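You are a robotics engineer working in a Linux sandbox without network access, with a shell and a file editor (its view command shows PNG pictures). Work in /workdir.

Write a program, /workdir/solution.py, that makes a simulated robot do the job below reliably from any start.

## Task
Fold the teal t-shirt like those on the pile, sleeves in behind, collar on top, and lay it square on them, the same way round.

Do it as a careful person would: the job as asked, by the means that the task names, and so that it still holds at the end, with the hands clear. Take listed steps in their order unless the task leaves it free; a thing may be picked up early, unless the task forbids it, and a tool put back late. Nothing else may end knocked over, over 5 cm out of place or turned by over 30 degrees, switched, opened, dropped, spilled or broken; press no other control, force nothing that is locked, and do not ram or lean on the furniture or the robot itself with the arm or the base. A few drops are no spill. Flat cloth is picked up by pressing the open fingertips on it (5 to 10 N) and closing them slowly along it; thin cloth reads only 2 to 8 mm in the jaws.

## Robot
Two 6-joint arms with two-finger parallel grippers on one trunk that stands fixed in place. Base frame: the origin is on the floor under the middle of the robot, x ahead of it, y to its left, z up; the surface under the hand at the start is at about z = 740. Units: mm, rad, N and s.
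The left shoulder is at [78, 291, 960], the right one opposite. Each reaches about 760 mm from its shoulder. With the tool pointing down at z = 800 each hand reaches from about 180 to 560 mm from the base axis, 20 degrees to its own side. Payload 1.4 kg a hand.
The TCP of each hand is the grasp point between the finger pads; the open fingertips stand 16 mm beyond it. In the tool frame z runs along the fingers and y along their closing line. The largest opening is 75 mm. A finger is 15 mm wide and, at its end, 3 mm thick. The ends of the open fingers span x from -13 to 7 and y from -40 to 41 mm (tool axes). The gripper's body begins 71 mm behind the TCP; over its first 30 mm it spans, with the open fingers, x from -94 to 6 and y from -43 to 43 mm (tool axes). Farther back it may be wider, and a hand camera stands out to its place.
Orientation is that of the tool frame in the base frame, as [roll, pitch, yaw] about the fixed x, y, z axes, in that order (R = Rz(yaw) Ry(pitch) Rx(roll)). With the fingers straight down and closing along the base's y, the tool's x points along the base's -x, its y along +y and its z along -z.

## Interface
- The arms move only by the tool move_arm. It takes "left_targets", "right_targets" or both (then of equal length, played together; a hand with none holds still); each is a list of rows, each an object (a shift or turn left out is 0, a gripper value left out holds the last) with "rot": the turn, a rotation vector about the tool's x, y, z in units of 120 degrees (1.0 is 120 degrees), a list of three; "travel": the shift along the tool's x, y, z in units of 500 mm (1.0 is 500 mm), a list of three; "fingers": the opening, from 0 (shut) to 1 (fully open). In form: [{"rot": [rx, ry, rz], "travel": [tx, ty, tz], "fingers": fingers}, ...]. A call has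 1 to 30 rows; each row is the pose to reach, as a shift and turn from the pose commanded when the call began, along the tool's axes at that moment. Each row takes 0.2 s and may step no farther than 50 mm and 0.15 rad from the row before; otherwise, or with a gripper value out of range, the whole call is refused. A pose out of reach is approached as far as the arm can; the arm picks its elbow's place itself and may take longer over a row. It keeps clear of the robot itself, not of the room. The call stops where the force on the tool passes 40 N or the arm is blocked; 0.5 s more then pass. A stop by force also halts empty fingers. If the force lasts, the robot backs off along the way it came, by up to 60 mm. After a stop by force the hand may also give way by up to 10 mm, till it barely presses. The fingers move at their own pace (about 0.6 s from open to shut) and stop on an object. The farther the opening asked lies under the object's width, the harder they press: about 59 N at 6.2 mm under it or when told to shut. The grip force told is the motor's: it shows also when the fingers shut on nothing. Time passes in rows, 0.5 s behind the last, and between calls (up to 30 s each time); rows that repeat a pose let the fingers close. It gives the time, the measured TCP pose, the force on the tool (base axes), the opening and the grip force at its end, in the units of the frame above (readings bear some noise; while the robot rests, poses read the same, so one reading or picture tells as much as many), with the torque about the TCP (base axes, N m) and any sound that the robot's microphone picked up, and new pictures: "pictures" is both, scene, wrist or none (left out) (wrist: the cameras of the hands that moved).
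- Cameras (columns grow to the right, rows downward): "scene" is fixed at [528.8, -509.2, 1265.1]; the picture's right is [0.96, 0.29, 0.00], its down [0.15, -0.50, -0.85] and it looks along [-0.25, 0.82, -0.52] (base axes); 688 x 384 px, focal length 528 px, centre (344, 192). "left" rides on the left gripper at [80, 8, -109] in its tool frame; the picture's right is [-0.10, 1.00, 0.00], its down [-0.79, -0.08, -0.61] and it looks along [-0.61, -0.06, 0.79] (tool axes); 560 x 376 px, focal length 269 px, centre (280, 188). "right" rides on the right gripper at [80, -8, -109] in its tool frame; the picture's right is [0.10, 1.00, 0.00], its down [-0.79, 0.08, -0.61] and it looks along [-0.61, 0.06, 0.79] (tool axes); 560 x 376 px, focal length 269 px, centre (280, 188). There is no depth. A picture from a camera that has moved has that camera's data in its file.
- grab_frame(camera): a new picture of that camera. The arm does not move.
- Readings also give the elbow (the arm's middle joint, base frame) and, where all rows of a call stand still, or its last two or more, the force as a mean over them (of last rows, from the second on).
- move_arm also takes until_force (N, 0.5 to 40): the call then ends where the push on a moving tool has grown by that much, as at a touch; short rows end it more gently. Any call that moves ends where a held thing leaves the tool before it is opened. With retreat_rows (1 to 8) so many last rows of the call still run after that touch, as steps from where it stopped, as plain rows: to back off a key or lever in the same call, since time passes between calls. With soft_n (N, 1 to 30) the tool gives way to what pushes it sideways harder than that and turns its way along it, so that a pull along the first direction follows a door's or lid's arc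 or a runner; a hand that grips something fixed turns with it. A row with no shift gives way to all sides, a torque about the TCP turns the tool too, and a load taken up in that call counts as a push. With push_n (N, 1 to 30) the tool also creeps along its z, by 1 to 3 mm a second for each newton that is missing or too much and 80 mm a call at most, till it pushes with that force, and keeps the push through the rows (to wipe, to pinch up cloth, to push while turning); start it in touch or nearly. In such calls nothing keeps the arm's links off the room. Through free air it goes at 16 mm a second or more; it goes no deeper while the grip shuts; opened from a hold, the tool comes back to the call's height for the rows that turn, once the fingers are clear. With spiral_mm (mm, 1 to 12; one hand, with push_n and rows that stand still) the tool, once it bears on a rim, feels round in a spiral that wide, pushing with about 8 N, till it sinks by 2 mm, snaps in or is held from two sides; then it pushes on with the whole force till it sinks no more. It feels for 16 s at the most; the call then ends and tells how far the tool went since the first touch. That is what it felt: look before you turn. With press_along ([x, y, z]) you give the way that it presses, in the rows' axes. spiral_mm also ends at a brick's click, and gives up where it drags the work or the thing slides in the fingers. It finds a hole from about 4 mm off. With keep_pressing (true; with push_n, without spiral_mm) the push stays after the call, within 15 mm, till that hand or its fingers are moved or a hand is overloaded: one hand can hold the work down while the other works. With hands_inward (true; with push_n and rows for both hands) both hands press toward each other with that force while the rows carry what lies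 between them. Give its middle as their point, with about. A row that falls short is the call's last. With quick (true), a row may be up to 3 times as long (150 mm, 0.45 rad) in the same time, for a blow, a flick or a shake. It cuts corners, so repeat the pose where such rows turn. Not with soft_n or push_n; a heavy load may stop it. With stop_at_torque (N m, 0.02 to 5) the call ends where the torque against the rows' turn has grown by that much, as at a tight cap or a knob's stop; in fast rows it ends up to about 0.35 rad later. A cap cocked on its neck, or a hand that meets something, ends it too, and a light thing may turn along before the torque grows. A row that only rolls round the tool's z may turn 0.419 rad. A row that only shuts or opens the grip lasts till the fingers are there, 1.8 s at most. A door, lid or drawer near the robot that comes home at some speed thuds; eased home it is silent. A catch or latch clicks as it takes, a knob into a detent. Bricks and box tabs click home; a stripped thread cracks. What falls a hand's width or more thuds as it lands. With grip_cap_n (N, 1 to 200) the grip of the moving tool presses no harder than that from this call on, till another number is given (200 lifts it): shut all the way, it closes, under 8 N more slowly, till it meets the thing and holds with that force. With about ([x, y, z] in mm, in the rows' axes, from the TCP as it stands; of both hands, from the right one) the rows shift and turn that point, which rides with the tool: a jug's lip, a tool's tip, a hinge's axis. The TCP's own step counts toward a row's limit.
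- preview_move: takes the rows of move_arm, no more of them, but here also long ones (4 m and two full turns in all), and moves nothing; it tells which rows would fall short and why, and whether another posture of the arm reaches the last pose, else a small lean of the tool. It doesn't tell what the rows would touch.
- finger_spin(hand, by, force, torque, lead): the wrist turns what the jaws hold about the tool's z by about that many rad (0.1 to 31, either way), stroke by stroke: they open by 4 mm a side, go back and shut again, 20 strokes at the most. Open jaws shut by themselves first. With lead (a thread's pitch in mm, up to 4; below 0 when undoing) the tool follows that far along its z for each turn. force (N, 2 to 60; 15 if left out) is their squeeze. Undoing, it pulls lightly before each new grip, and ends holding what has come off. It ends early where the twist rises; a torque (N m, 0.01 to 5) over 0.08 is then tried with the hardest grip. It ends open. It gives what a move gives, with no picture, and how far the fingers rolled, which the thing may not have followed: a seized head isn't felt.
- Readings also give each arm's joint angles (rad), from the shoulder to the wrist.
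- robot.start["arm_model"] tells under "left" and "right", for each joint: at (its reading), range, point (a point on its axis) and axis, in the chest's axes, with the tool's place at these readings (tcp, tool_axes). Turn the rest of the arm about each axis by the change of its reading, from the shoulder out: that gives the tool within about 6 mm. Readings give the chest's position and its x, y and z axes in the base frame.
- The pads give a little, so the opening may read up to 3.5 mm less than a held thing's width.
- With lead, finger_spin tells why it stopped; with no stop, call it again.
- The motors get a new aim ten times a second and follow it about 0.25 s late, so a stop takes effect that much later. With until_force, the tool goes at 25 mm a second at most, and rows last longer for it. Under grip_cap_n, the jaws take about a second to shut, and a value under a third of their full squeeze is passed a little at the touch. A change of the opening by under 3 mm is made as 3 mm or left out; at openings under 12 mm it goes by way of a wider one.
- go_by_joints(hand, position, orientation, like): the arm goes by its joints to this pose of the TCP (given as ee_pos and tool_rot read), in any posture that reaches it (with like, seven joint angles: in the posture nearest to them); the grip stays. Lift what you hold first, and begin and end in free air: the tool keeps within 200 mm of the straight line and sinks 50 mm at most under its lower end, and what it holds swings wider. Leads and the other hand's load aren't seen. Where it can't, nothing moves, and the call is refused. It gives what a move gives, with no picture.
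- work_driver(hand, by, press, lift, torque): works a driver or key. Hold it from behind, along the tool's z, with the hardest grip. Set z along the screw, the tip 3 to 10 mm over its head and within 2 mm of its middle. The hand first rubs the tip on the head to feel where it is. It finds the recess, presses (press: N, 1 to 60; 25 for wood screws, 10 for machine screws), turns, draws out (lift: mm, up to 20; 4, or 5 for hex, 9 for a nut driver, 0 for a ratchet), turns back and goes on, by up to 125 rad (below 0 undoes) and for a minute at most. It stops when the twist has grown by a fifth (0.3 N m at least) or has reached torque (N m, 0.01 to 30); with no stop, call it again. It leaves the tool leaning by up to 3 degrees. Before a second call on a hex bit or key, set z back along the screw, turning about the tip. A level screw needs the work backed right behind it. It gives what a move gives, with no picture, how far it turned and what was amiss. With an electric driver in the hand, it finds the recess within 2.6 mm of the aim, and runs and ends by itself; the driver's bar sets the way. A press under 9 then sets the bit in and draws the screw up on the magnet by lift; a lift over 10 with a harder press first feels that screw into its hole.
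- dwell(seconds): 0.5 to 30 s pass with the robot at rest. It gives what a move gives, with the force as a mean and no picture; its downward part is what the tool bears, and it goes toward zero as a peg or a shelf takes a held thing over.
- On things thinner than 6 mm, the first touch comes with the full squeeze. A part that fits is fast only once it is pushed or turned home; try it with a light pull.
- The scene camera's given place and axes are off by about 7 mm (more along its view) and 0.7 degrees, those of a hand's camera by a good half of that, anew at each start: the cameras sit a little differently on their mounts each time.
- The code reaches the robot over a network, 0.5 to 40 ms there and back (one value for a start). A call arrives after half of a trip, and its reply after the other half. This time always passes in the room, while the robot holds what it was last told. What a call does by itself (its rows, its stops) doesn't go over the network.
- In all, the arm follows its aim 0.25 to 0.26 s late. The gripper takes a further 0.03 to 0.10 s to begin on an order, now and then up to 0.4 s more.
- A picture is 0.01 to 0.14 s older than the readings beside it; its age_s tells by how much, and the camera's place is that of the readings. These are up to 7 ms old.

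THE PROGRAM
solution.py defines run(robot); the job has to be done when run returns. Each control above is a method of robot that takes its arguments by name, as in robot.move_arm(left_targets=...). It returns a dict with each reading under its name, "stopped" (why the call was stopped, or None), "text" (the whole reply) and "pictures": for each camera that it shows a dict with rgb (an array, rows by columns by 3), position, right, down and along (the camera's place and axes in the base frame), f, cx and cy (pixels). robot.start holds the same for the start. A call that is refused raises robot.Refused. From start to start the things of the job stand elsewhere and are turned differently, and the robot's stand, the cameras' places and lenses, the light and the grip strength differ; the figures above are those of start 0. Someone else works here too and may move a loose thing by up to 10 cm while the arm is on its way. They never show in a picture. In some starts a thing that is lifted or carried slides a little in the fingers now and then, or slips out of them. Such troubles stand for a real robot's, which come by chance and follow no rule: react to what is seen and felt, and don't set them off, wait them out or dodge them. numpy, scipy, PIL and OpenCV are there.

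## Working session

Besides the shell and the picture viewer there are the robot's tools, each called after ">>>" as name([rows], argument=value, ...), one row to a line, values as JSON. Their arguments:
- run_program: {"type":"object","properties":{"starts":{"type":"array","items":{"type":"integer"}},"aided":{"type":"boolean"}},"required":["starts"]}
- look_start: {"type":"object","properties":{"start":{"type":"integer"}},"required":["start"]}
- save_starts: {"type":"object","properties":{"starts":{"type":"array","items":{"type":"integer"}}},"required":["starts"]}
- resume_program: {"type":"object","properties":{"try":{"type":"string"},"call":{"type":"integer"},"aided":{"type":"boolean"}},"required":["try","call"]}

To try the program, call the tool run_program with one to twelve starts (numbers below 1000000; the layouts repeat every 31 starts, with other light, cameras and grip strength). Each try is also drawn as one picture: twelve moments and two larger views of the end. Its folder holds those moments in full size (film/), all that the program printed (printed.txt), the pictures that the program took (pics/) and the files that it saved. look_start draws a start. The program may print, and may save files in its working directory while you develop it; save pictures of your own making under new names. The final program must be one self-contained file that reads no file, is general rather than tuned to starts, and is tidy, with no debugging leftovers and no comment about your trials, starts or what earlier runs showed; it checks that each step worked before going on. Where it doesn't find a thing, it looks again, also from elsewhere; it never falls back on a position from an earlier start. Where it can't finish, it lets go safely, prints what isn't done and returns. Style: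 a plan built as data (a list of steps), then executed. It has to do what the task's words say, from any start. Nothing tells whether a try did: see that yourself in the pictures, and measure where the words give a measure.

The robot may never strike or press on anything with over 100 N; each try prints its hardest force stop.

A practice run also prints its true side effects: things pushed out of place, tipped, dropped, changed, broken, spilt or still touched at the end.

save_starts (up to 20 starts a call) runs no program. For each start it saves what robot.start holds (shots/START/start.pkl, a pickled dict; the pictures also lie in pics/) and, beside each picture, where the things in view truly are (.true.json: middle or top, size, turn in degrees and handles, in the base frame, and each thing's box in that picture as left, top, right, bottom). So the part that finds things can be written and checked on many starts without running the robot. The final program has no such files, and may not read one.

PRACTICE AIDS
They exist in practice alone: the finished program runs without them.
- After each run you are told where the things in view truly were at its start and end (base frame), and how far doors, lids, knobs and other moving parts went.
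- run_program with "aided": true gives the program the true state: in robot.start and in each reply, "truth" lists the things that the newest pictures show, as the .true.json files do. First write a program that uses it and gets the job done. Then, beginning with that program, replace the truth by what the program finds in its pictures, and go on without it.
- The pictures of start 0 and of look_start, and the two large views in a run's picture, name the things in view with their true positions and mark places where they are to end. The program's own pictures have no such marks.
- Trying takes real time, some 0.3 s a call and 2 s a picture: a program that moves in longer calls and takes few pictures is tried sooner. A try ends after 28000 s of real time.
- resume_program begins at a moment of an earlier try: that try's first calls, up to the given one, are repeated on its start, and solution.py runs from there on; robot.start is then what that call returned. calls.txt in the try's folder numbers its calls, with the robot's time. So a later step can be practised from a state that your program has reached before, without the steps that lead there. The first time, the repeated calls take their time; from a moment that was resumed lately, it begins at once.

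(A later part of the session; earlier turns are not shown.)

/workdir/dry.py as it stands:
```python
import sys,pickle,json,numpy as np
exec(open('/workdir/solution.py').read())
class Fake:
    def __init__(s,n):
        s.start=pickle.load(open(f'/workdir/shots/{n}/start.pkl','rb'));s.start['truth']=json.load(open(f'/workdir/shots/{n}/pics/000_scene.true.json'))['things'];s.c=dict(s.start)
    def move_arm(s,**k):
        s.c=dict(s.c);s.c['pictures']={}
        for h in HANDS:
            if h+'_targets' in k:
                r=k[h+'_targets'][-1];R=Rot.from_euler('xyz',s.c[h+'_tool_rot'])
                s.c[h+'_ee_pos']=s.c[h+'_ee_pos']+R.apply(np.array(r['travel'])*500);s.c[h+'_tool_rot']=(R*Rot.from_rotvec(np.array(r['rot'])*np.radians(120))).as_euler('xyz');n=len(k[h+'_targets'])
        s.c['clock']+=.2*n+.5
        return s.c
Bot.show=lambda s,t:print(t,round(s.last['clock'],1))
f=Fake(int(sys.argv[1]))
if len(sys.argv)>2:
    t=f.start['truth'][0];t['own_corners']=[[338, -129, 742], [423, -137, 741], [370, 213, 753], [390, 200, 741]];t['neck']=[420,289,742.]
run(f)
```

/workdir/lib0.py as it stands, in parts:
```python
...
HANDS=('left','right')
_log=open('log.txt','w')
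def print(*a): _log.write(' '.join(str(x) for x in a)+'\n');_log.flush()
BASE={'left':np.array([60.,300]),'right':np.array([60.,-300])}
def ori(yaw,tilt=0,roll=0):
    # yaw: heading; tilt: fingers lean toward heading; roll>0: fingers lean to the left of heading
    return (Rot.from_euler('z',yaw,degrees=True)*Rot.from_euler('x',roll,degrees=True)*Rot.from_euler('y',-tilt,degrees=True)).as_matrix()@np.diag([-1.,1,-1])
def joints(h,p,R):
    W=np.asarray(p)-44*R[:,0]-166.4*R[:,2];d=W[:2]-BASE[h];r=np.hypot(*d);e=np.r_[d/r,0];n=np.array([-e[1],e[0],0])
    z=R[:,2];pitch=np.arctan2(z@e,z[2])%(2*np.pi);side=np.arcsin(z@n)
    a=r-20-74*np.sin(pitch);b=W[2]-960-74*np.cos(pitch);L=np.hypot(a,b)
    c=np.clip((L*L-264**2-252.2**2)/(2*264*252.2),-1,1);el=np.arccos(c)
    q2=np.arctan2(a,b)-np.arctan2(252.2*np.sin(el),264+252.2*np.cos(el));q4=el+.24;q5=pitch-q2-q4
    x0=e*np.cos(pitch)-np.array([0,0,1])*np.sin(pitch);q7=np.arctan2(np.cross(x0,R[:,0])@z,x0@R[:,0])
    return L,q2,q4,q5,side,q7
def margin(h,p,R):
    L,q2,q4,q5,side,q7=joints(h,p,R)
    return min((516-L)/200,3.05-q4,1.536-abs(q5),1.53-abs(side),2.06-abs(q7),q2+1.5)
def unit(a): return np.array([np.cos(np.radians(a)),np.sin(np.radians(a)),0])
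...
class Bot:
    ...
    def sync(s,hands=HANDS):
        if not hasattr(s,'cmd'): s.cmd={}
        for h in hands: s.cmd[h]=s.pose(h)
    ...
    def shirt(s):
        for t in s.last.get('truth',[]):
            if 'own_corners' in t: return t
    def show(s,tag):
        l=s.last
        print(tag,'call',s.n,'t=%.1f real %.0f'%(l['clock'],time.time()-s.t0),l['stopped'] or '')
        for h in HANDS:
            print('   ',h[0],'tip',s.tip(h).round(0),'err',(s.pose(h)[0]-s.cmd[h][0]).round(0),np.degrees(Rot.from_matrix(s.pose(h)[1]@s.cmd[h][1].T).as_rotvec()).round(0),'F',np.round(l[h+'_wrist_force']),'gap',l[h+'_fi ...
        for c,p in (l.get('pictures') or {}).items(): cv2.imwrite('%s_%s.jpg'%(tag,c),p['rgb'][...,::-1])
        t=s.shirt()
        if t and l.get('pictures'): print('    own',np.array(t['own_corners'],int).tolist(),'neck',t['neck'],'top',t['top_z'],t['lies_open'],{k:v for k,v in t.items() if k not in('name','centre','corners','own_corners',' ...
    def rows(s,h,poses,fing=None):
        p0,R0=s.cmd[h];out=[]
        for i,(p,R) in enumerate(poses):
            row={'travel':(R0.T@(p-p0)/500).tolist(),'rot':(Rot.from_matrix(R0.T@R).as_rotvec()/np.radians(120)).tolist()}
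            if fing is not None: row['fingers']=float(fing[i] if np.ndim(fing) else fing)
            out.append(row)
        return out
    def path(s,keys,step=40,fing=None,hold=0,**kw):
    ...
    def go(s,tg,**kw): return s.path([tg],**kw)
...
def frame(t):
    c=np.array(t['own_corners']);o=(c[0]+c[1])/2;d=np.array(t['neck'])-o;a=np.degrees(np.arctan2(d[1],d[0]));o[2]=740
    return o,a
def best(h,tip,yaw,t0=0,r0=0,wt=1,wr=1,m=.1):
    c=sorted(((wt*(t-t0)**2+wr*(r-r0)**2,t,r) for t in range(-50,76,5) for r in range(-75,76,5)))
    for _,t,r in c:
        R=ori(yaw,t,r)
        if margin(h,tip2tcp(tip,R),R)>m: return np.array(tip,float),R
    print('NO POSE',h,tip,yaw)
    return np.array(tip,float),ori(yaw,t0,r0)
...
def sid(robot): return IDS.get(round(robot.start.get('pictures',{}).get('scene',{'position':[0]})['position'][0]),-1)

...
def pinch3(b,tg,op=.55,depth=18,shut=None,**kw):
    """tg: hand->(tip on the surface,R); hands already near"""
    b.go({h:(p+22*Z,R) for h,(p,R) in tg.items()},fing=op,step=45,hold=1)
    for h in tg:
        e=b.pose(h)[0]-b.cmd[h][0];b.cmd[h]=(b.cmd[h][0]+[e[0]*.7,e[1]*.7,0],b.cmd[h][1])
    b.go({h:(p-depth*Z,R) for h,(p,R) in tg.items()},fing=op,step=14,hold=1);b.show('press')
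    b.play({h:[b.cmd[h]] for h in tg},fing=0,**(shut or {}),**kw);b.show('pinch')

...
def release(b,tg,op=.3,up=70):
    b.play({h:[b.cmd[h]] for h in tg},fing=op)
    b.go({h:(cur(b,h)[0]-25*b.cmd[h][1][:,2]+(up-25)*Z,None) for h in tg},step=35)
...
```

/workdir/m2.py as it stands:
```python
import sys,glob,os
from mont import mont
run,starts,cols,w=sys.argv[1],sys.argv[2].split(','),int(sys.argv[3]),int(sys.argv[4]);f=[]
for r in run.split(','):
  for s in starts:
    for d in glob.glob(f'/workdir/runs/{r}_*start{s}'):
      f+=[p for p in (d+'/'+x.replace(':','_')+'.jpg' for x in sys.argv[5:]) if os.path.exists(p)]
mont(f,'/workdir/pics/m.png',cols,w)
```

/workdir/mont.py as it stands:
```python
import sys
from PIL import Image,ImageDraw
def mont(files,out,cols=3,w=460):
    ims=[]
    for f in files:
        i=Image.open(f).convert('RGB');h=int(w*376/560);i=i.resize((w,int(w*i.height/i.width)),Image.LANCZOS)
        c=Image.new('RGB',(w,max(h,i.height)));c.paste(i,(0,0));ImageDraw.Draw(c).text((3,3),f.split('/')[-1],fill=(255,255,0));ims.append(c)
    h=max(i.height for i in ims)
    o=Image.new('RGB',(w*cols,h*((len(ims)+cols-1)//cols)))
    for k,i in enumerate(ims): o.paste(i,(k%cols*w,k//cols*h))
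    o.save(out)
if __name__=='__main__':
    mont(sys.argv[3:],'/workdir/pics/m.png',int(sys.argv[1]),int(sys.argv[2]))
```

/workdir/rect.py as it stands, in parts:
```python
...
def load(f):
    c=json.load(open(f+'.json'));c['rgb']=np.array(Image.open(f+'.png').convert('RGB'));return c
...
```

View /workdir/runs/010_start0/film.png

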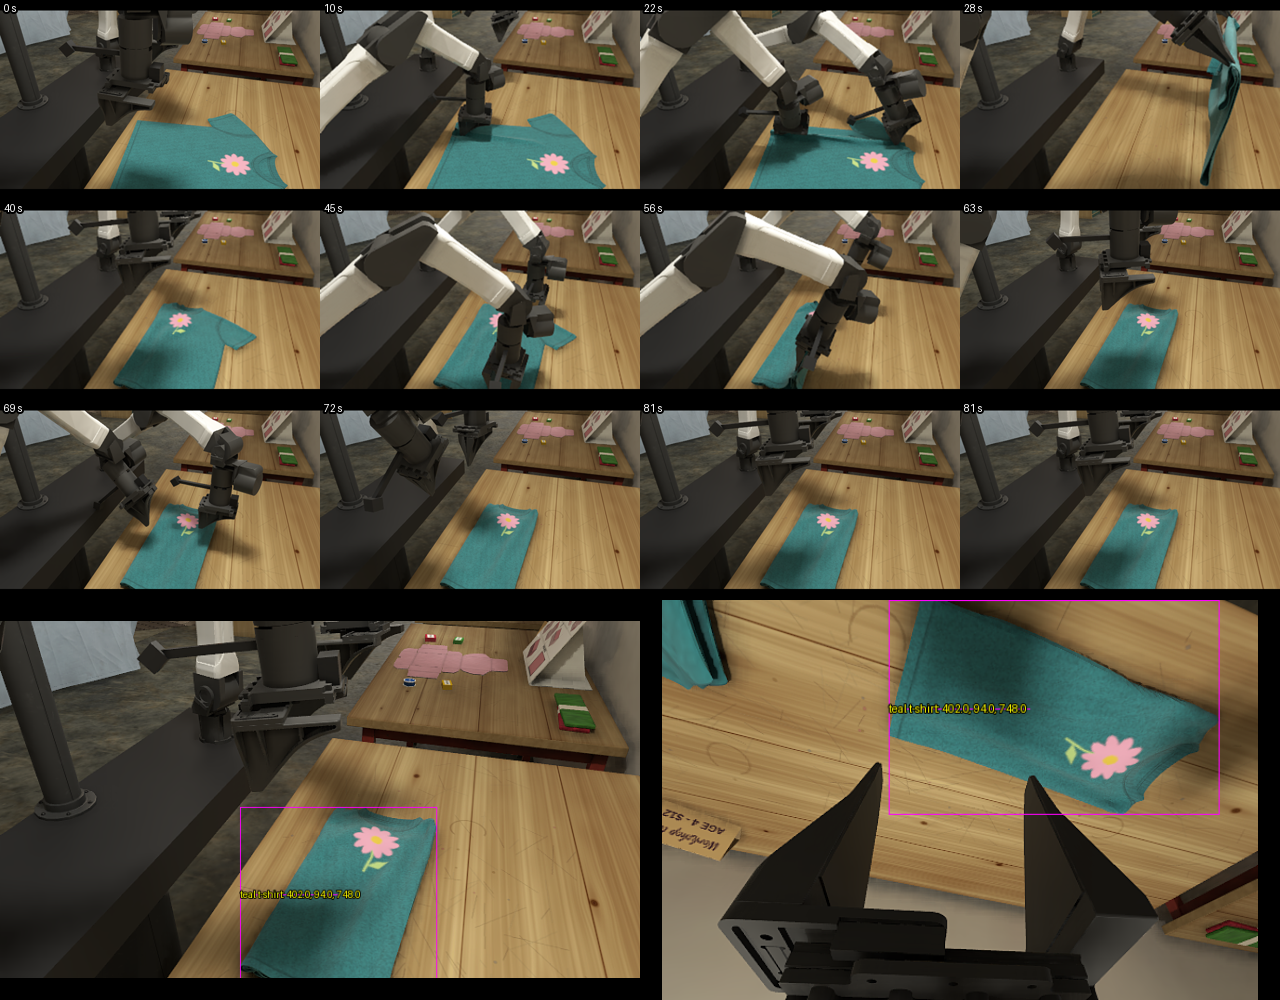

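```bash
cd /workdir
python3 - <<'E'
import json,numpy as np
U=lambda a:np.array([np.cos(np.radians(a)),np.sin(np.radians(a))])
for s in range(31):
    T=[]
    for c in ('scene','left','right'):
        T+=json.load(open(f'shots/{s}/pics/000_{c}.true.json'))['things']
    t=[x for x in T if 'own_corners' in x][0];c=np.array(t['own_corners'])[:,:2];o=(c[0]+c[1])/2;d=np.array(t['neck'][:2])-o;a=np.degrees(np.arctan2(d[1],d[0]))
    p=[x for x in T if x['name'].startswith('folded') and x['centre'][2]>765]
    P=lambda u,v:o+u*U(a)+v*U(a+90)
    f=lambda q:'%d/%d'%(np.linalg.norm(q-[60,300]),np.linalg.norm(q-[60,-300]))
    print(s,o.round(),round(a),'A hem',f(P(30,92)),'sh',f(P(395,92)),'B hem',f(P(30,-92)),'sh',f(P(395,-92)),'pile',(p[0]['centre'][:2],round(p[0]['yaw']+90)) if p else None)
E
```

```text
0 [259.  -9.] 8 A hem 303/442 sh 600/724 B hem 463/316 sh 694/654 pile ([380.0, -452.0], 0)
1 [276.   4.] -3 A hem 325/466 sh 656/719 B hem 458/319 sh 731/633 pile ([409.0, -442.0], -11)
2 [252. -30.] -7 A hem 335/426 sh 659/673 B hem 474/274 sh 739/589 pile ([432.0, -429.0], -27)
3 [237.  16.] 13 A hem 263/452 sh 552/732 B hem 430/325 sh 649/661 pile ([461.0, -310.0], 21)
4 [ 242. -136.] 8 A hem 394/326 sh 631/639 B hem 568/236 sh 752/598 pile ([429.0, -439.0], 22)
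5 [304.   5.] 19 A hem 313/469 sh 594/784 B hem 479/378 sh 696/733 pile ([452.0, -422.0], -18)
6 [287. -76.] -3 A hem 387/408 sh 695/692 B hem 532/284 sh 786/627 pile ([420.0, -410.0], 0)
7 [ 243. -132.] 4 A hem 395/333 sh 648/639 B hem 565/233 sh 764/593 pile None
8 [202.  56.] 9 A hem 217/477 sh 526/725 B hem 379/327 sh 612/636 pile ([394.0, -436.0], 28)
9 [ 220. -114.] 0 A hem 374/336 sh 643/619 B hem 540/210 sh 752/561 pile ([498.0, -509.0], 34)
10 [226.  52.] 5 A hem 242/484 sh 564/729 B hem 393/332 sh 643/639 pile ([394.0, -312.0], -10)
11 [206.  15.] 3 A hem 256/442 sh 562/685 B hem 416/288 sh 651/597 pile ([281.0, -466.0], -17)
12 [254. 122.] 1 A hem 238/561 sh 592/786 B hem 351/401 sh 646/681 pile ([447.0, -378.0], 20)
13 [282. -32.] 20 A hem 321/426 sh 573/745 B hem 495/341 sh 686/700 pile ([325.0, -325.0], 10)
14 [233. 112.] -2 A hem 227/543 sh 581/753 B hem 344/376 sh 636/642 pile ([373.0, -301.0], 7)
15 [221. -52.] 17 A hem 301/381 sh 530/683 B hem 481/275 sh 649/630 pile ([451.0, -367.0], -16)
16 [ 350. -134.] 26 A hem 437/381 sh 631/737 B hem 617/370 sh 767/732 pile ([392.0, -545.0], -6)
17 [ 186. -104.] 0 A hem 347/327 sh 605/595 B hem 519/187 sh 717/531 pile None
18 [272.  -9.] 13 A hem 306/445 sh 589/744 B hem 471/335 sh 690/683 pile ([457.0, -308.0], -30)
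19 [290. -41.] -4 A hem 365/438 sh 686/709 B hem 503/303 sh 769/634 pile None
20 [246. -50.] 9 A hem 323/399 sh 594/690 B hem 492/282 sh 700/630 pile ([429.0, -432.0], 30)
21 [182.  26.] -6 A hem 245/445 sh 569/646 B hem 394/272 sh 648/542 pile ([373.0, -413.0], -11)
22 [262.  66.] 0 A hem 272/514 sh 614/752 B hem 399/359 sh 680/657 pile None
23 [258. -56.] 14 A hem 330/398 sh 586/704 B hem 503/296 sh 698/652 pile ([379.0, -361.0], -23)
24 [185. -71.] -2 A hem 321/356 sh 599/606 B hem 488/203 sh 702/531 pile ([439.0, -493.0], 4)
25 [214.  68.] 1 A hem 228/494 sh 561/719 B hem 373/332 sh 634/620 pile ([419.0, -483.0], 22)
26 [295.  10.] 18 A hem 304/469 sh 588/779 B hem 470/372 sh 689/725 pile ([497.0, -367.0], -19)
27 [276. -88.] 23 A hem 358/371 sh 564/705 B hem 539/311 sh 693/675 pile ([419.0, -449.0], -4)
28 [ 266. -126.] 14 A hem 393/344 sh 618/670 B hem 569/272 sh 743/636 pile None
29 [240. 116.] -4 A hem 237/550 sh 594/752 B hem 344/380 sh 644/639 pile ([482.0, -442.0], -10)
30 [ 275. -109.] -3 A hem 404/376 sh 700/668 B hem 556/259 sh 797/610 pile ([379.0, -407.0], -12)
```

```bash
cd /workdir && cat > f8.py <<'E'
UH,US,V=30,392,92
def ang(d): return np.degrees(np.arctan2(d[1],d[0]))
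def line(s,c,a,L,roll=0,tf=20,rn=0):
    far,near=('left','right') if s>0 else ('right','left')
    c=np.array(c,float)
    return {far:best(far,c+L/2*unit(a),a,tf,roll,wr=3),near:best(near,c-L/2*unit(a),a,0,rn)}
def side(b,s,o,a,o2=None,a2=None,tag=''):
    o2=o if o2 is None else o2;a2=a if a2 is None else a2
    L=US-UH;m=(US+UH)/2
    def ln(i,z,r=0,e=5,k=0,rn=15):
        oo=o+(o2-o)*k;aa=a+(a2-a)*k
        return line(s,oo+m*unit(aa)+s*(V-i)*unit(aa+90)+z*Z,aa,L+e,-s*r,tf,s*rn)
    tf=20;far='left' if s>0 else 'right'
    R=ln(0,0)[far][1];tf=np.degrees(np.arcsin(R[:,2]@unit(a)));print('tf',tf)
    b.go(ln(0,100,0,0),step=48,fing=.55)
    pinch3(b,ln(0,0,0,0),pictures='both')
    b.path([ln(15,70),ln(70,150),ln(150,190)],step=30,hold=2,fing=0,pictures='both');b.show(tag+'up')
    b.path([ln(150,160,12,rn=0),ln(60,75,25,rn=0),ln(10,40,25,rn=0),ln(0,30,25,k=1,rn=0),ln(-15,8,25,k=1,rn=0)],step=22,hold=1,fing=0,pictures='both');b.show(tag+'down')
    release(b,HANDS,up=110)
    look(b,tag)
def look(b,tag,fing=1,**kw):
    b.go({'left':([400,150,1000],ori(-10,12)),'right':([400,-150,1000],ori(10,12))},step=48,fing=fing,hold=1,pictures='both');b.show(tag);b.sync()
def half(b,o,a):
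    u,w=unit(a),unit(a+90);m=o+218*u
    def ln(x,z,r=0,hw=74,t=28):
        c=m+x*u+z*Z
        return {'left':best('left',c+hw*w,a-90,t,r,wt=4),'right':best('right',c-hw*w,a+90,t,-r,wt=4)}
    b.path([ln(0,230,0,120),ln(0,80)],step=48,fing=.55)
    pinch3(b,ln(0,0),pictures='both')
    b.path([ln(0,120,0,77),ln(40,240,10,77),ln(130,255,25,77)],step=25,hold=2,fing=0,pictures='both');b.show('Hup')
    b.path([ln(125,225,30,77),ln(-20,90,35,77),ln(-100,30,35,77),ln(-125,12,35,77)],step=22,hold=1,fing=0,pictures='both');b.show('Hdown')
    release(b,HANDS,up=110);look(b,'H')
def shirtframe(b,s):
    t=b.shirt();c=np.array(t['own_corners']);h,sl=(c[1],c[2]) if s>0 else (c[0],c[3])
    a=ang(sl-h)+s*13.9;o=h+s*166.5*unit(a+90);o[2]=740;print('frame',o,a);return o,a
def folds(b):
    o,a=frame(b.shirt());s=1 if o[1]<20 else -1
    side(b,s,o,a,np.array([min(o[0],215),0 if o[1]*s<0 else o[1],740]),a*.5,'A')
    o,a=shirtframe(b,s)
    side(b,-s,o,a,tag='B')
    t=b.shirt();n=np.array(t['neck']);o=n-434*unit(a);o[2]=740
    half(b,o,a)
E
cat > e8.py <<'E'
def run(robot):
    b=Bot(robot);folds(b)
E
cat lib0.py f8.py e8.py > solution.py; for s in 10 11 15 12; do python3 dry.py $s; echo == $s; grep -v '^press\|^pinch' log.txt | tr '\n' ';'; echo; done
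```

```text
== 10
tf 39.99999999999999;Aup 8.1;Adown 12.2;A 16.3;frame [225.78400324  52.15765544 740.        ] 5.094162276243702;tf 25.0;Bup 24.4;Bdown 28.1;B 32.4;Hup 43.1;Hdown 47.6;H 52.5;
== 11
tf 25.000000000000004;Aup 8.1;Adown 11.6;A 15.9;frame [206.56111807  15.28600444 740.        ] 2.9052226507078664;tf 30.00000000000001;Bup 23.8;Bdown 27.3;B 31.4;Hup 42.1;Hdown 46.6;H 51.5;
== 15
tf 20.0;Aup 7.7;Adown 11.8;A 16.1;frame [221.10918753 -51.15052146 740.        ] 17.43625338852171;tf 35.000000000000014;Bup 24.2;Bdown 27.7;B 32.0;Hup 42.9;Hdown 47.4;H 52.7;
== 12
tf 49.999999999999986;Aup 9.1;Adown 13.8;A 17.9;frame [254.44726662 122.53569045 740.        ] 1.1863540084651198;tf 30.000000000000004;Bup 26.2;Bdown 29.9;B 34.4;Hup 45.1;Hdown 49.6;H 54.5;
```

>>> run_program(starts=[10,11,15,12,8,20], aided=true)

```text
start 10: the program ran to its end; ended at 67 s after 27 calls; force stops 0; side effects: none; picture: runs/011_start10/film.png
truly, at the start (base frame, mm): teal t-shirt middle [456.0, 73.0, 742.0], its own corners (two of the hem, then the upper outer ends) [[211.0, 218.0, 742.0], [240.0, -113.0, 742.0], [592.0, -169.0, 743.0], [548.0, 334.0, 743.0]], the middle of its top edge [658.0, 90.0, 742.0], 100% lying open; folded teal t-shirt middle [394.0, -312.0, 771.0], turned -100.0 degrees; folded teal t-shirt middle [404.0, -315.0, 750.0], turned -103.0 degrees
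truly, at the end (base frame, mm): teal t-shirt middle [501.0, 8.0, 759.0], its own corners (two of the hem, then the upper outer ends) [[439.0, 102.0, 742.0], [491.0, 54.0, 742.0], [648.0, 45.0, 741.0], [564.0, 23.0, 774.0]], the middle of its top edge [589.0, -97.0, 748.0], 35% lying open; folded teal t-shirt middle [394.0, -312.0, 771.0], turned -100.0 degrees; folded teal t-shirt middle [404.0, -315.0, 750.0], turned -103.0 degrees

start 11: the program ran to its end; ended at 60 s after 27 calls; force stops 0; side effects: none; picture: runs/011_start11/film.png
truly, at the start (base frame, mm): teal t-shirt middle [437.0, 27.0, 742.0], its own corners (two of the hem, then the upper outer ends) [[197.0, 181.0, 742.0], [215.0, -151.0, 742.0], [565.0, -219.0, 743.0], [538.0, 285.0, 743.0]], the middle of its top edge [640.0, 38.0, 742.0], 100% lying open; folded teal t-shirt middle [281.0, -466.0, 771.0], turned -107.0 degrees; folded teal t-shirt middle [291.0, -465.0, 750.0], turned -109.0 degrees
truly, at the end (base frame, mm): teal t-shirt middle [466.0, 26.0, 751.0], its own corners (two of the hem, then the upper outer ends) [[319.0, 169.0, 742.0], [232.0, 16.0, 742.0], [588.0, 61.0, 748.0], [613.0, -28.0, 741.0]], the middle of its top edge [644.0, 42.0, 746.0], 44% lying open

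start 15: the program ran to its end; ended at 57 s after 27 calls; force stops 0; side effects: none; picture: runs/011_start15/film.png
truly, at the start (base frame, mm): teal t-shirt middle [442.0, 18.0, 742.0], its own corners (two of the hem, then the upper outer ends) [[171.0, 107.0, 742.0], [271.0, -210.0, 742.0], [627.0, -188.0, 743.0], [475.0, 293.0, 743.0]], the middle of its top edge [635.0, 79.0, 742.0], 100% lying open; folded teal t-shirt middle [451.0, -367.0, 771.0], turned -106.0 degrees; folded teal t-shirt middle [460.0, -366.0, 750.0], turned -109.0 degrees
truly, at the end (base frame, mm): teal t-shirt middle [455.0, -25.0, 760.0], its own corners (two of the hem, then the upper outer ends) [[442.0, -2.0, 742.0], [481.0, -33.0, 747.0], [549.0, -96.0, 746.0], [609.0, 12.0, 746.0]], the middle of its top edge [536.0, 16.0, 764.0], 29% lying open; folded teal t-shirt middle [451.0, -367.0, 771.0], turned -106.0 degrees; folded teal t-shirt middle [460.0, -366.0, 750.0], turned -109.0 degrees

start 12: the program ran to its end; ended at 64 s after 27 calls; force stops 0; side effects: none; picture: runs/011_start12/film.png
truly, at the start (base frame, mm): teal t-shirt middle [486.0, 127.0, 742.0], its own corners (two of the hem, then the upper outer ends) [[251.0, 289.0, 742.0], [258.0, -44.0, 742.0], [606.0, -123.0, 743.0], [596.0, 382.0, 743.0]], the middle of its top edge [689.0, 131.0, 742.0], 100% lying open; folded teal t-shirt middle [447.0, -378.0, 771.0], turned -70.0 degrees; folded teal t-shirt middle [456.0, -369.0, 750.0], turned -73.0 degrees
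truly, at the end (base frame, mm): teal t-shirt middle [449.0, 94.0, 754.0], its own corners (two of the hem, then the upper outer ends) [[402.0, 275.0, 742.0], [475.0, 27.0, 742.0], [536.0, -19.0, 750.0], [575.0, 217.0, 743.0]], the middle of its top edge [550.0, 55.0, 752.0], 43% lying open; folded teal t-shirt middle [447.0, -378.0, 771.0], turned -70.0 degrees; folded teal t-shirt middle [456.0, -369.0, 750.0], turned -73.0 degrees

start 8: the program ran to its end; ended at 64 s after 27 calls; force stops 0; side effects: none; picture: runs/011_start8/film.png
truly, at the start (base frame, mm): teal t-shirt middle [431.0, 91.0, 742.0], its own corners (two of the hem, then the upper outer ends) [[177.0, 220.0, 742.0], [228.0, -109.0, 742.0], [583.0, -141.0, 743.0], [505.0, 358.0, 743.0]], the middle of its top edge [631.0, 122.0, 742.0], 100% lying open; folded teal t-shirt middle [394.0, -436.0, 771.0], turned -62.0 degrees; folded teal t-shirt middle [400.0, -432.0, 750.0], turned -64.0 degrees
truly, at the end (base frame, mm): teal t-shirt middle [473.0, -6.0, 764.0], its own corners (two of the hem, then the upper outer ends) [[490.0, 48.0, 741.0], [491.0, -56.0, 743.0], [548.0, -22.0, 764.0], [530.0, -14.0, 741.0]], the middle of its top edge [575.0, -39.0, 748.0], 24% lying open; folded teal t-shirt middle [394.0, -436.0, 771.0], turned -62.0 degrees; folded teal t-shirt middle [400.0, -432.0, 750.0], turned -64.0 degrees

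start 20: the program ran to its end; ended at 60 s after 27 calls; force stops 0; side effects: none; picture: runs/011_start20/film.png
truly, at the start (base frame, mm): teal t-shirt middle [474.0, -13.0, 742.0], its own corners (two of the hem, then the upper outer ends) [[219.0, 114.0, 742.0], [272.0, -214.0, 742.0], [628.0, -244.0, 743.0], [547.0, 254.0, 743.0]], the middle of its top edge [674.0, 19.0, 742.0], 100% lying open; folded teal t-shirt middle [429.0, -432.0, 771.0], turned -60.0 degrees; folded teal t-shirt middle [435.0, -427.0, 750.0], turned -62.0 degrees
truly, at the end (base frame, mm): teal t-shirt middle [484.0, 77.0, 754.0], its own corners (two of the hem, then the upper outer ends) [[278.0, 133.0, 742.0], [284.0, 20.0, 742.0], [616.0, 33.0, 759.0], [641.0, 23.0, 741.0]], the middle of its top edge [671.0, 99.0, 746.0], 31% lying open; folded teal t-shirt middle [429.0, -432.0, 771.0], turned -60.0 degrees; folded teal t-shirt middle [435.0, -427.0, 750.0], turned -62.0 degrees
```

```bash
cd /workdir; for s in 10 11 15 12 8 20; do echo == $s; grep 'NOTE\|UNRE\|NO POSE\|^H call' runs/011_start$s/log.txt | cut -c1-210; done; python3 m2.py 011 10,11,15,12,8,20 4 400 A:scene B:scene Hup:scene H:scene
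```

```text
== 10
NOTE ["left hand out of reach, approached as far as the arm can: row 3 (row 3: the arm would meet the robot's body; short by 14.0 mm and 0.0 rad)"]
NOTE ['right hand out of reach, approached as far as the arm can: row 2 (row 2: the arm would meet the other arm; short by 4.0 mm and 0.035 rad)']
UNREACHABLE right [ 0.33  0.22  0.11 -0.01]
NOTE ['right hand out of reach, approached as far as the arm can: row 1 (row 1: the arm would meet the other arm; short by 4.0 mm and 0.0 rad)']
H call 27 t=67.2 real 216 
== 11
NOTE ["right hand out of reach, approached as far as the arm can: row 2 (row 2: the arm would meet the robot's body; short by 11.0 mm and 0.0 rad)"]
NOTE ["left hand out of reach, approached as far as the arm can: row 3 (row 3: the arm would meet the robot's body; short by 8.0 mm and 0.0 rad)"]
H call 27 t=60.0 real 165 
== 15
NOTE ["right hand out of reach, approached as far as the arm can: row 2 (row 2: the arm would meet the robot's body; short by 11.0 mm and 0.0 rad)"]
NOTE ['right hand out of reach, approached as far as the arm can: row 6 (row 6: the arm would meet the other arm; short by 9.0 mm and 0.017 rad)', 'the left forearm leant on something, up to 10 N']
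NOTE ['right hand out of reach, approached as far as the arm can: row 1 (row 1: the arm would meet the other arm; short by 39.0 mm and 0.035 rad)', 'the left forearm leant on something, up to 8 N']
NOTE ['the right forearm leant on something, up to 12 N']
NOTE ['the right forearm leant on something, up to 13 N']
NOTE ['left hand out of reach, approached as far as the arm can: row 2 (row 2: the arm would meet the other arm; short by 12.0 mm and 0.0 rad)', 'the left forearm leant on something, up to 9 N']
NOTE ['left hand out of reach, approached as far as the arm can: row 1 (row 1: the arm would meet the other arm; short by 5.0 mm and 0.0 rad)']
NOTE ['left hand out of reach, approached as far as the arm can: row 1 (row 1: the arm would meet the other arm; short by 22.0 mm and 0.0 rad)']
NOTE ['the right forearm leant on something, up to 14 N']
H call 27 t=56.9 real 186 
== 12
NOTE ["right hand out of reach, approached as far as the arm can: row 15 (row 15: the arm would meet the robot's body; short by 10.0 mm and 0.035 rad)"]
H call 27 t=64.0 real 197 
== 8
NOTE ["left hand out of reach, approached as far as the arm can: row 2 (row 2: the arm would meet the robot's body; short by 11.0 mm and 0.0 rad)"]
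NOTE ['right hand out of reach, approached as far as the arm can: row 4 (row 4: the arm would meet the other arm; short by 5.0 mm and 0.0 rad)', 'the right forearm leant on something, up to 5 N']
H call 27 t=64.3 real 217 
== 20
NOTE ["right hand out of reach, approached as far as the arm can: row 3 (row 3: the arm would meet the robot's body; short by 6.0 mm and 0.0 rad)"]
NOTE ["right hand out of reach, approached as far as the arm can: row 16 (row 16: the arm would meet the robot's body; short by 15.0 mm and 0.0 rad)"]
NOTE ['right hand out of reach, approached as far as the arm can: row 9 (row 9: the arm would meet the other arm; short by 22.0 mm and 0.07 rad)']
NOTE ['left hand out of reach, approached as far as the arm can: row 3 (row 3: the arm would meet the other arm; short by 9.0 mm and 0.087 rad)', 'right hand out of reach, approached as far as the arm can: row 
NOTE ['right hand out of reach, approached as far as the arm can: row 1 (row 1: the arm would meet the other arm; short by 13.0 mm and 0.0 rad)']
NOTE ['left hand out of reach, approached as far as the arm can: row 1 (row 1: the arm would meet the other arm; short by 6.0 mm and 0.017 rad)', 'right hand out of reach, approached as far as the arm can: row 
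H call 27 t=60.0 real 192 
```

View /workdir/pics/m.png

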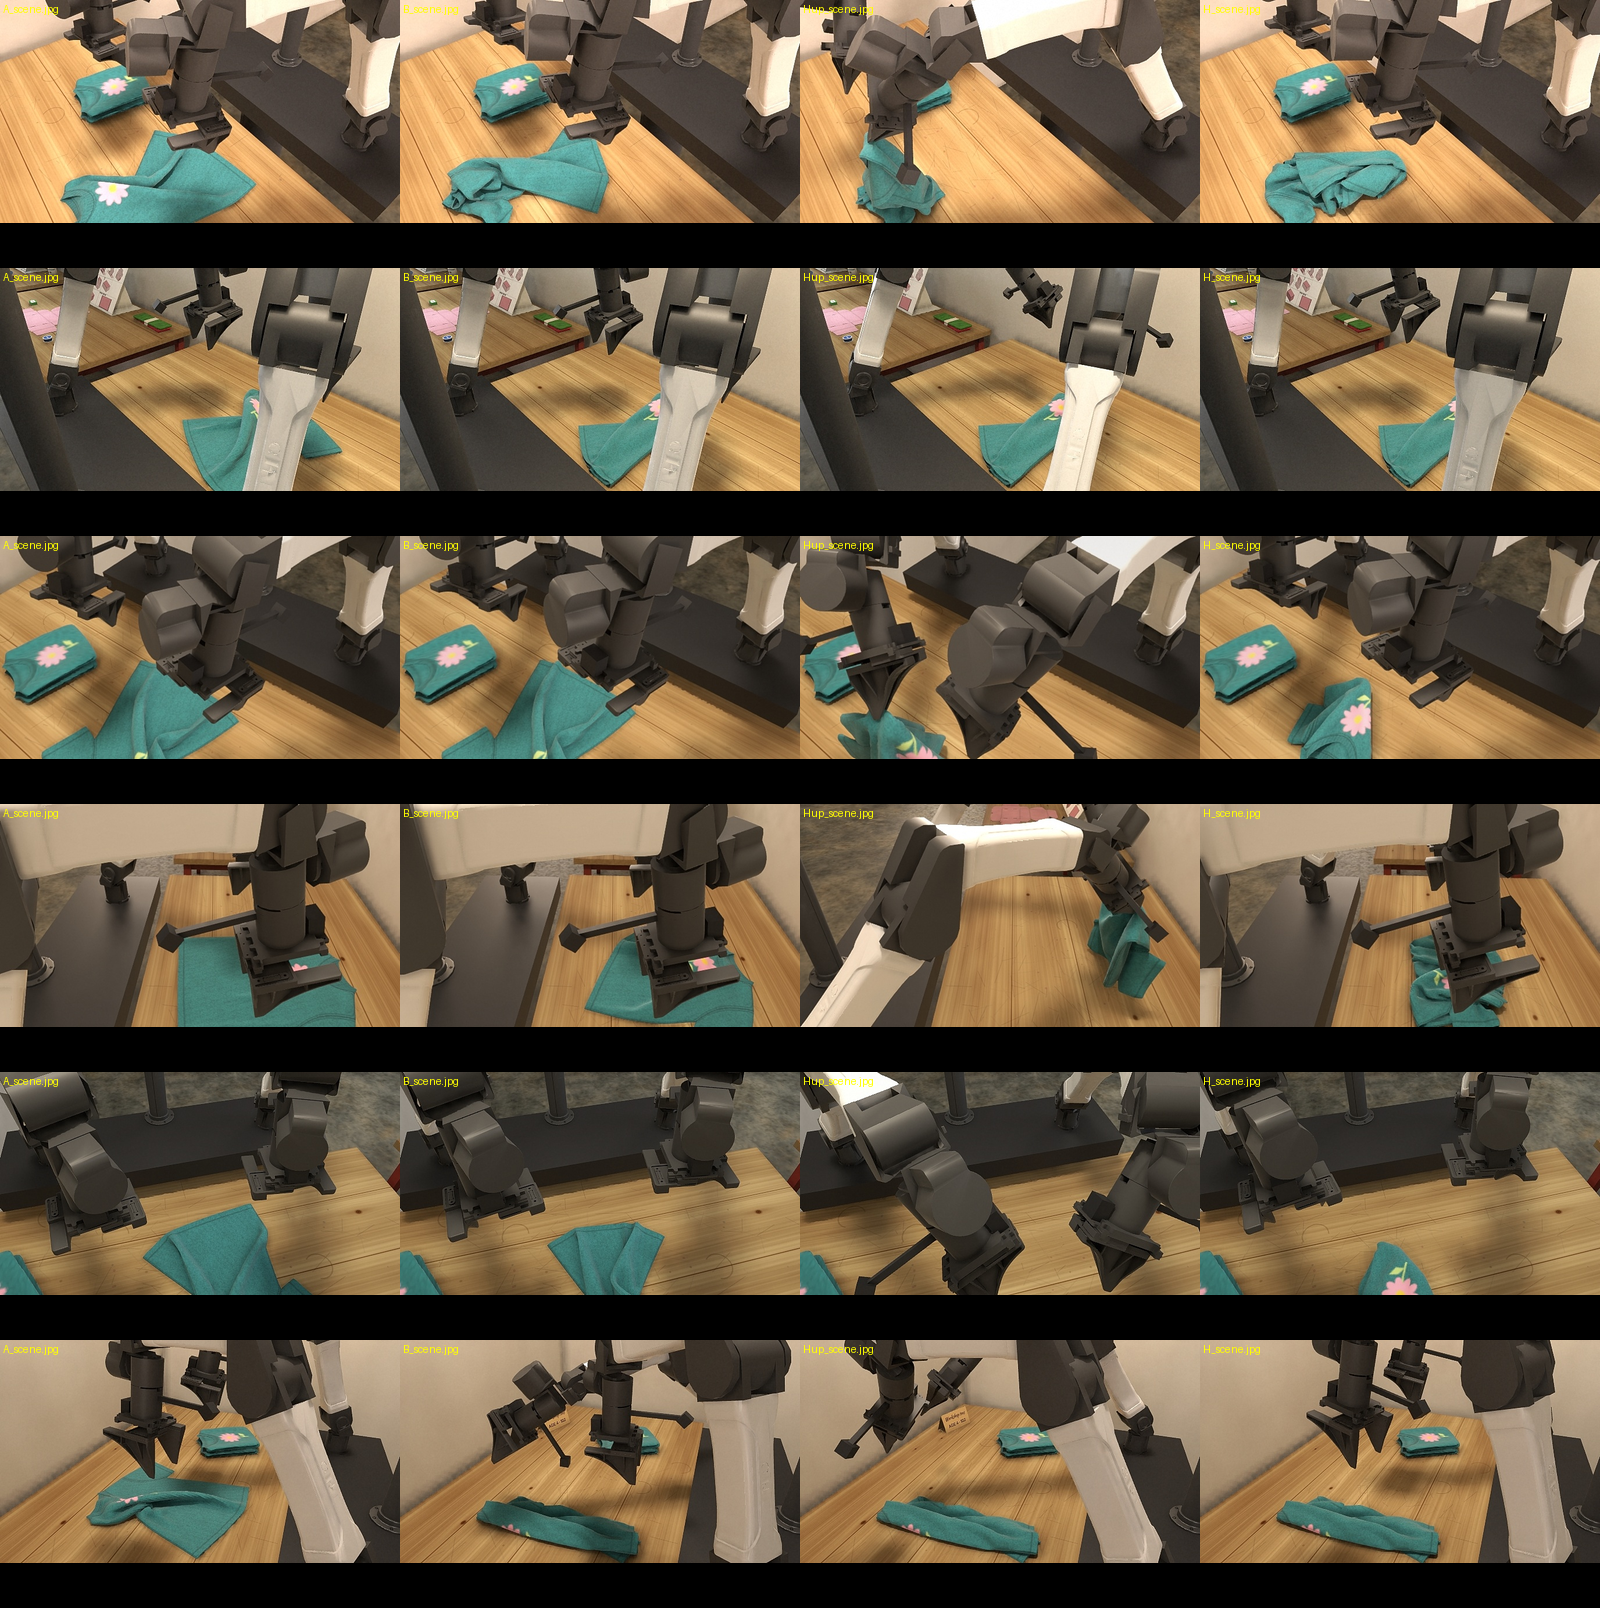

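```bash
cd /workdir
cat > e9.py <<'E'
import re
def run(robot):
    b=Bot(robot);k=sid(robot);rng=np.random.default_rng(k);out=[];t0=time.time();U=rng.uniform
    def rp(h,x,y,z,tl=(-30,50),rl=(-45,45)):
        while 1:
            p=np.array([U(*x),U(*y),U(*z)]);R=ori(U(-150,150),U(*tl),U(*rl))
            if margin(h,p,R)>.1: return p,R
    n=0
    while time.time()-t0<200:
        n+=1;h=HANDS[n%2];o=HANDS[1-n%2];sg=1 if h=='left' else -1
        if k%2==0:
            p,R=rp(h,(340,400),sorted((-200*sg,600*sg)),(730,900));q=p-[300,0,0]
            if n%3==0: p,R=rp(h,(100,260),sorted((-150*sg,650*sg)),(900,980));q=p-[0,0,200]
            if margin(h,(p+q)/2,R)<.05: continue
            po=(np.array([400,-450.*sg,950]),ori(0));P={h:[(p,R),(p,R),(q,R)],o:[po]*3}
        else:
            po=rp(o,(220,650),(-200,200),(740,1000))
            q,R=rp(h,(220,650),(-200,200),(740,1000));p=q+[0,250*sg,0]
            if np.linalg.norm(q-po[0])>380 or margin(h,p,R)<.1: continue
            p0=(np.array([400,450.*sg,950]),ori(0))
            P={h:[p0,(p,R),(q,R)],o:[po]*3}
        try: r=robot.preview_move(**{x+'_targets':b.rows(x,P[x]) for x in P})
        except robot.Refused as e: print('ref',e);continue
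        out.append((h,P,r['text']))
    pickle.dump(out,open('samples.pkl','wb'));print(len(out))
    for x in out[:8]: print(x[2])
E
cat lib0.py e9.py > solution.py
```

```text
(no output)
```

>>> run_program(starts=[0,1,2,3,5,7])

```text
start 0: the program ran to its end; ended at 3 s after 832 calls; force stops 0; side effects: none; picture: runs/012_start0/film.png
truly, at the start (base frame, mm): teal t-shirt middle [488.0, 23.0, 742.0], its own corners (two of the hem, then the upper outer ends) [[236.0, 156.0, 742.0], [282.0, -174.0, 742.0], [637.0, -211.0, 743.0], [567.0, 289.0, 743.0]], the middle of its top edge [689.0, 51.0, 742.0], 100% lying open; folded teal t-shirt middle [380.0, -452.0, 771.0], turned -90.0 degrees; folded teal t-shirt middle [390.0, -449.0, 750.0], turned -92.0 degrees
truly, at the end (base frame, mm): teal t-shirt middle [488.0, 23.0, 742.0], its own corners (two of the hem, then the upper outer ends) [[236.0, 156.0, 742.0], [282.0, -174.0, 742.0], [637.0, -211.0, 743.0], [567.0, 289.0, 743.0]], the middle of its top edge [689.0, 51.0, 742.0], 100% lying open; folded teal t-shirt middle [380.0, -452.0, 771.0], turned -90.0 degrees; folded teal t-shirt middle [390.0, -449.0, 750.0], turned -92.0 degrees

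start 1: the program ran to its end; ended at 5 s after 796 calls; force stops 0; side effects: none; picture: runs/012_start1/film.png
truly, at the start (base frame, mm): teal t-shirt middle [507.0, -10.0, 742.0], its own corners (two of the hem, then the upper outer ends) [[286.0, 170.0, 742.0], [266.0, -163.0, 742.0], [607.0, -269.0, 743.0], [637.0, 235.0, 743.0]], the middle of its top edge [710.0, -22.0, 742.0], 100% lying open; folded teal t-shirt middle [409.0, -442.0, 771.0], turned -101.0 degrees; folded teal t-shirt middle [418.0, -444.0, 750.0], turned -104.0 degrees
truly, at the end (base frame, mm): teal t-shirt middle [507.0, -10.0, 742.0], its own corners (two of the hem, then the upper outer ends) [[286.0, 170.0, 742.0], [266.0, -163.0, 742.0], [607.0, -269.0, 743.0], [637.0, 235.0, 743.0]], the middle of its top edge [710.0, -22.0, 742.0], 100% lying open; folded teal t-shirt middle [409.0, -442.0, 771.0], turned -101.0 degrees; folded teal t-shirt middle [418.0, -444.0, 750.0], turned -104.0 degrees

start 2: the program ran to its end; ended at 5 s after 797 calls; force stops 0; side effects: none; picture: runs/012_start2/film.png
truly, at the start (base frame, mm): teal t-shirt middle [482.0, -57.0, 742.0], its own corners (two of the hem, then the upper outer ends) [[271.0, 135.0, 742.0], [233.0, -196.0, 742.0], [568.0, -320.0, 743.0], [624.0, 181.0, 743.0]], the middle of its top edge [684.0, -80.0, 742.0], 100% lying open; folded teal t-shirt middle [432.0, -429.0, 771.0], turned -117.0 degrees
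truly, at the end (base frame, mm): teal t-shirt middle [482.0, -57.0, 742.0], its own corners (two of the hem, then the upper outer ends) [[271.0, 135.0, 742.0], [233.0, -196.0, 742.0], [568.0, -320.0, 743.0], [624.0, 181.0, 743.0]], the middle of its top edge [684.0, -80.0, 742.0], 100% lying open; folded teal t-shirt middle [432.0, -429.0, 771.0], turned -117.0 degrees

start 3: the program ran to its end; ended at 27 s after 753 calls; force stops 0; side effects: none; picture: runs/012_start3/film.png
truly, at the start (base frame, mm): teal t-shirt middle [463.0, 67.0, 742.0], its own corners (two of the hem, then the upper outer ends) [[201.0, 179.0, 742.0], [273.0, -146.0, 742.0], [630.0, -154.0, 743.0], [520.0, 339.0, 743.0]], the middle of its top edge [661.0, 112.0, 742.0], 100% lying open; folded teal t-shirt middle [461.0, -310.0, 771.0], turned -69.0 degrees; folded teal t-shirt middle [469.0, -301.0, 750.0], turned -72.0 degrees
truly, at the end (base frame, mm): teal t-shirt middle [463.0, 67.0, 742.0], its own corners (two of the hem, then the upper outer ends) [[201.0, 179.0, 742.0], [273.0, -146.0, 742.0], [630.0, -154.0, 743.0], [520.0, 339.0, 743.0]], the middle of its top edge [661.0, 112.0, 742.0], 100% lying open; folded teal t-shirt middle [461.0, -310.0, 771.0], turned -69.0 degrees; folded teal t-shirt middle [469.0, -301.0, 750.0], turned -72.0 degrees

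start 5: the program ran to its end; ended at 7 s after 775 calls; force stops 0; side effects: none; picture: runs/012_start5/film.png
truly, at the start (base frame, mm): teal t-shirt middle [524.0, 79.0, 742.0], its own corners (two of the hem, then the upper outer ends) [[251.0, 163.0, 742.0], [358.0, -153.0, 742.0], [713.0, -123.0, 743.0], [551.0, 355.0, 743.0]], the middle of its top edge [716.0, 144.0, 742.0], 100% lying open; folded teal t-shirt middle [452.0, -422.0, 771.0], turned -108.0 degrees; folded teal t-shirt middle [461.0, -420.0, 750.0], turned -111.0 degrees
truly, at the end (base frame, mm): teal t-shirt middle [524.0, 79.0, 742.0], its own corners (two of the hem, then the upper outer ends) [[251.0, 163.0, 742.0], [358.0, -153.0, 742.0], [713.0, -123.0, 743.0], [551.0, 355.0, 743.0]], the middle of its top edge [716.0, 144.0, 742.0], 100% lying open; folded teal t-shirt middle [452.0, -422.0, 771.0], turned -108.0 degrees; folded teal t-shirt middle [461.0, -420.0, 750.0], turned -111.0 degrees

start 7: the program ran to its end; ended at 13 s after 793 calls; force stops 0; side effects: none; picture: runs/012_start7/film.png
truly, at the start (base frame, mm): teal t-shirt middle [474.0, -114.0, 742.0], its own corners (two of the hem, then the upper outer ends) [[230.0, 34.0, 742.0], [256.0, -298.0, 742.0], [608.0, -356.0, 743.0], [569.0, 147.0, 743.0]], the middle of its top edge [676.0, -98.0, 742.0], 100% lying open
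truly, at the end (base frame, mm): teal t-shirt middle [474.0, -114.0, 742.0], its own corners (two of the hem, then the upper outer ends) [[230.0, 34.0, 742.0], [256.0, -298.0, 742.0], [608.0, -356.0, 743.0], [569.0, 147.0, 743.0]], the middle of its top edge [676.0, -98.0, 742.0], 100% lying open
```

```bash
cd /workdir && head -c 1800 runs/012_start0/log.txt; head -c 2000 runs/012_start1/log.txt
```

```text
832
right hand would fall short: row 3 (row 3: the arm would meet the robot's body; short by 203.0 mm and 0.0 rad; no clear posture reaches the last pose from here)
left hand would fall short: row 3 (row 3: the arm would meet the robot's body; short by 118.0 mm and 0.0 rad; no clear posture reaches the last pose from here)
every row is in reach
left hand would fall short: row 3 (row 3: joint 6 at its end (1 is at the shoulder); short by 31.0 mm and 0.0 rad; no clear posture reaches the last pose from here; it does with the tool turned by [-0.087, 0.227, 0.087] rad about the base axes)
right hand would fall short: row 3 (row 3: the arm would meet the robot's body; short by 153.0 mm and 0.0 rad; no clear posture reaches the last pose from here)
every row is in reach
right hand would fall short: row 3 (row 3: the arm would meet the robot's body; short by 170.0 mm and 0.0 rad; no clear posture reaches the last pose from here)
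every row is in reach
796
every row is in reach
right hand would fall short: row 3 (row 3: the arm would meet the other arm; short by 28.0 mm and 0.0 rad; no clear posture reaches the last pose from here; it does with the tool turned by [-0.14, 0.227, 0.0] rad about the base axes)
left hand would fall short: row 3 (row 3: the arm would meet the other arm; short by 11.0 mm and 0.0 rad; another posture of the arm reaches the last pose)
left hand would fall short: row 3 (row 3: the arm would meet the other arm; short by 212.0 mm and 0.0 rad; another posture of the arm reaches the last pose)
every row is in reach
every row is in reach
every row is in reach
left hand would fall short: row 3 (row 3: the arm would meet the other arm; short by 129.0 mm and 0.0 rad; another posture of the arm reaches the last pose)
```

```bash
cd /workdir && cat > colfit.py <<'E'
import pickle,re,glob,numpy as np
from scipy.optimize import least_squares
src=open('lib0.py').read().replace("open('log.txt','w')","None");exec(src.replace('def print(','def _p('))
def frames(h,p,R):
    L,q2,q4,q5,side,q7=joints(h,p,R)
    W=p-44*R[:,0]-166.4*R[:,2];d=W[:2]-BASE[h];e=np.r_[d/np.hypot(*d),0];n=np.array([-e[1],e[0],0])
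    def fr(o,a):
        z=e*np.sin(a)+Z*np.cos(a);return np.c_[np.c_[np.cross(n,z),n,z],o]
    S=np.r_[BASE[h],960]+20*e;up=fr(S,q2);E=S+264*up[:,2]
    return np.array([np.c_[R,p],fr(W,q2+q4+q5),fr(E,q2+q4-.24),up])
body=[];arm=[]
for f in glob.glob('runs/012_*/samples.pkl'):
    for h,P,t in pickle.load(open(f,'rb')):
        o=[x for x in HANDS if x!=h][0];(p,R),(q,_)=P[h][1:];kind=None
        if t.startswith('every'): x=q;lab=0
        else:
            m=re.match(r"\w+ hand would fall short: row 3 \(row 3: the arm would meet the (robot's body|other arm); short by ([\d.]+) mm and ([\d.]+)",t)
            if not m or float(m[3])>.01: continue
            d=float(m[2]);L=np.linalg.norm(q-p)
            if d>L-3: continue
            x=q+(p-q)/L*d;lab=1;kind=m[1]
        Fa,Fb=frames(h,x,R),frames(o,*P[o][2])
        if abs(P[o][2][0][1])==450:
            if kind!='other arm': body.append((Fa,lab,x,h))
        elif kind!="robot's body": arm.append((Fa,Fb,lab))
print(len(body),sum(x[1] for x in body),len(arm),sum(x[2] for x in arm))
pickle.dump((body,arm),open('coldata.pkl','wb'))
E
python3 colfit.py
cat > colfit2.py <<'E'
import pickle,numpy as np
from scipy.optimize import least_squares
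body,arm=pickle.load(open('coldata.pkl','rb'))
S0=np.array([(0,-3,0,8,12),(0,-20,0,-30,35),(0,-44,0,-85,60),(0,-44,0,-140,45),(0,80,0,-112,22),(1,0,0,0,45),(1,0,0,-74,50),(2,0,0,200,45),(2,-20,0,130,45),(2,-40,0,60,45),(2,0,0,0,55),(3,0,0,180,45)],float)
k=S0[:,0].astype(int)
FB=np.array([x[0] for x in body]);lb=np.array([x[1] for x in body]);FA=np.array([x[0] for x in arm]);FO=np.array([x[1] for x in arm]);la=np.array([x[2] for x in arm])
def pts(F,S): return np.einsum('nkij,kj->nki',F[:,k],np.c_[S[:,:3],np.ones(len(S))])
def beam(F,S,B):
    p=pts(F,S);q=np.stack([p[...,0]-B[0],p[...,2]-B[1],abs(p[...,1])-B[2]],-1)
    d=np.linalg.norm(np.maximum(q,0),axis=-1)+np.minimum(q.max(-1),0)-S[:,3]
    return d
def cl(S,B):
    d=beam(FB,S,B)[:,:7];a,o=pts(FA,S),pts(FO,S)
    e=np.linalg.norm(a[:,:,None]-o[:,None],axis=-1)-S[:,3][:,None]-S[:,3]-B[3]
    return d,e
def res(x):
    S=x[:-4].reshape(-1,4);d,e=cl(S,x[-4:]);d=d.min(1);e=e.min((1,2))
    return np.r_[np.where(lb,d,np.minimum(d,0)),np.where(la,e,np.minimum(e,0)),.15*(x-x0)]
x0=np.r_[S0[:,1:].ravel(),140,800,450,0]
r=least_squares(res,x0,loss='soft_l1',f_scale=3,max_nfev=60)
S=r.x[:-4].reshape(-1,4);print(np.c_[k,S].round(),r.x[-4:].round())
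d,e=cl(S,r.x[-4:]);dd=d.min(1)[lb==1];ee=e.min((1,2))[la==1]
print(np.percentile(dd,[1,5,25,50,75,95,99]).round(),np.bincount(d.argmin(1)[lb==1]));print(np.percentile(ee,[1,5,25,50,75,95,99]).round())
print(np.percentile(d.min(1)[lb==0],[0,1,5]).round(),np.percentile(e.min((1,2))[la==0],[0,1,5]).round())
i=e.reshape(len(e),-1).argmin(1)[la==1];print(np.bincount(np.r_[i//len(S),i%len(S)]))
E
python3 colfit2.py
```

```text
1525 1223 2723 1009
[[   0.   -2.   38.    1.   -7.]
 [   0.   -4.  -41.    0.   -7.]
 [   0.  -47.    0.  -78.   41.]
 [   0.  -20.    2. -136.   11.]
 [   0.   96.    0. -119.  -12.]
 [   1.  -58.    0.   -6.   35.]
 [   1.   -4.    1.  -66.   45.]
 [   2.   -8.   -0.  236.   42.]
 [   2.  -22.   -1.  169.   26.]
 [   2.  -53.    0.   22.   74.]
 [   2.  -53.  -31.    9.   53.]
 [   3.    0.    4.  183.   34.]] [184. 884. 450.  19.]
[-18.  -9.  -4.  -0.   5.  17.  61.] [312 284 318  10 286   5   8]
[-46. -22.  -6.   1.  10.  23.  31.]
[-13.  -3.   1.] [-56. -19.   0.]
[ 75  68 513  15 122 762 217 112  28  78  14  14]
```

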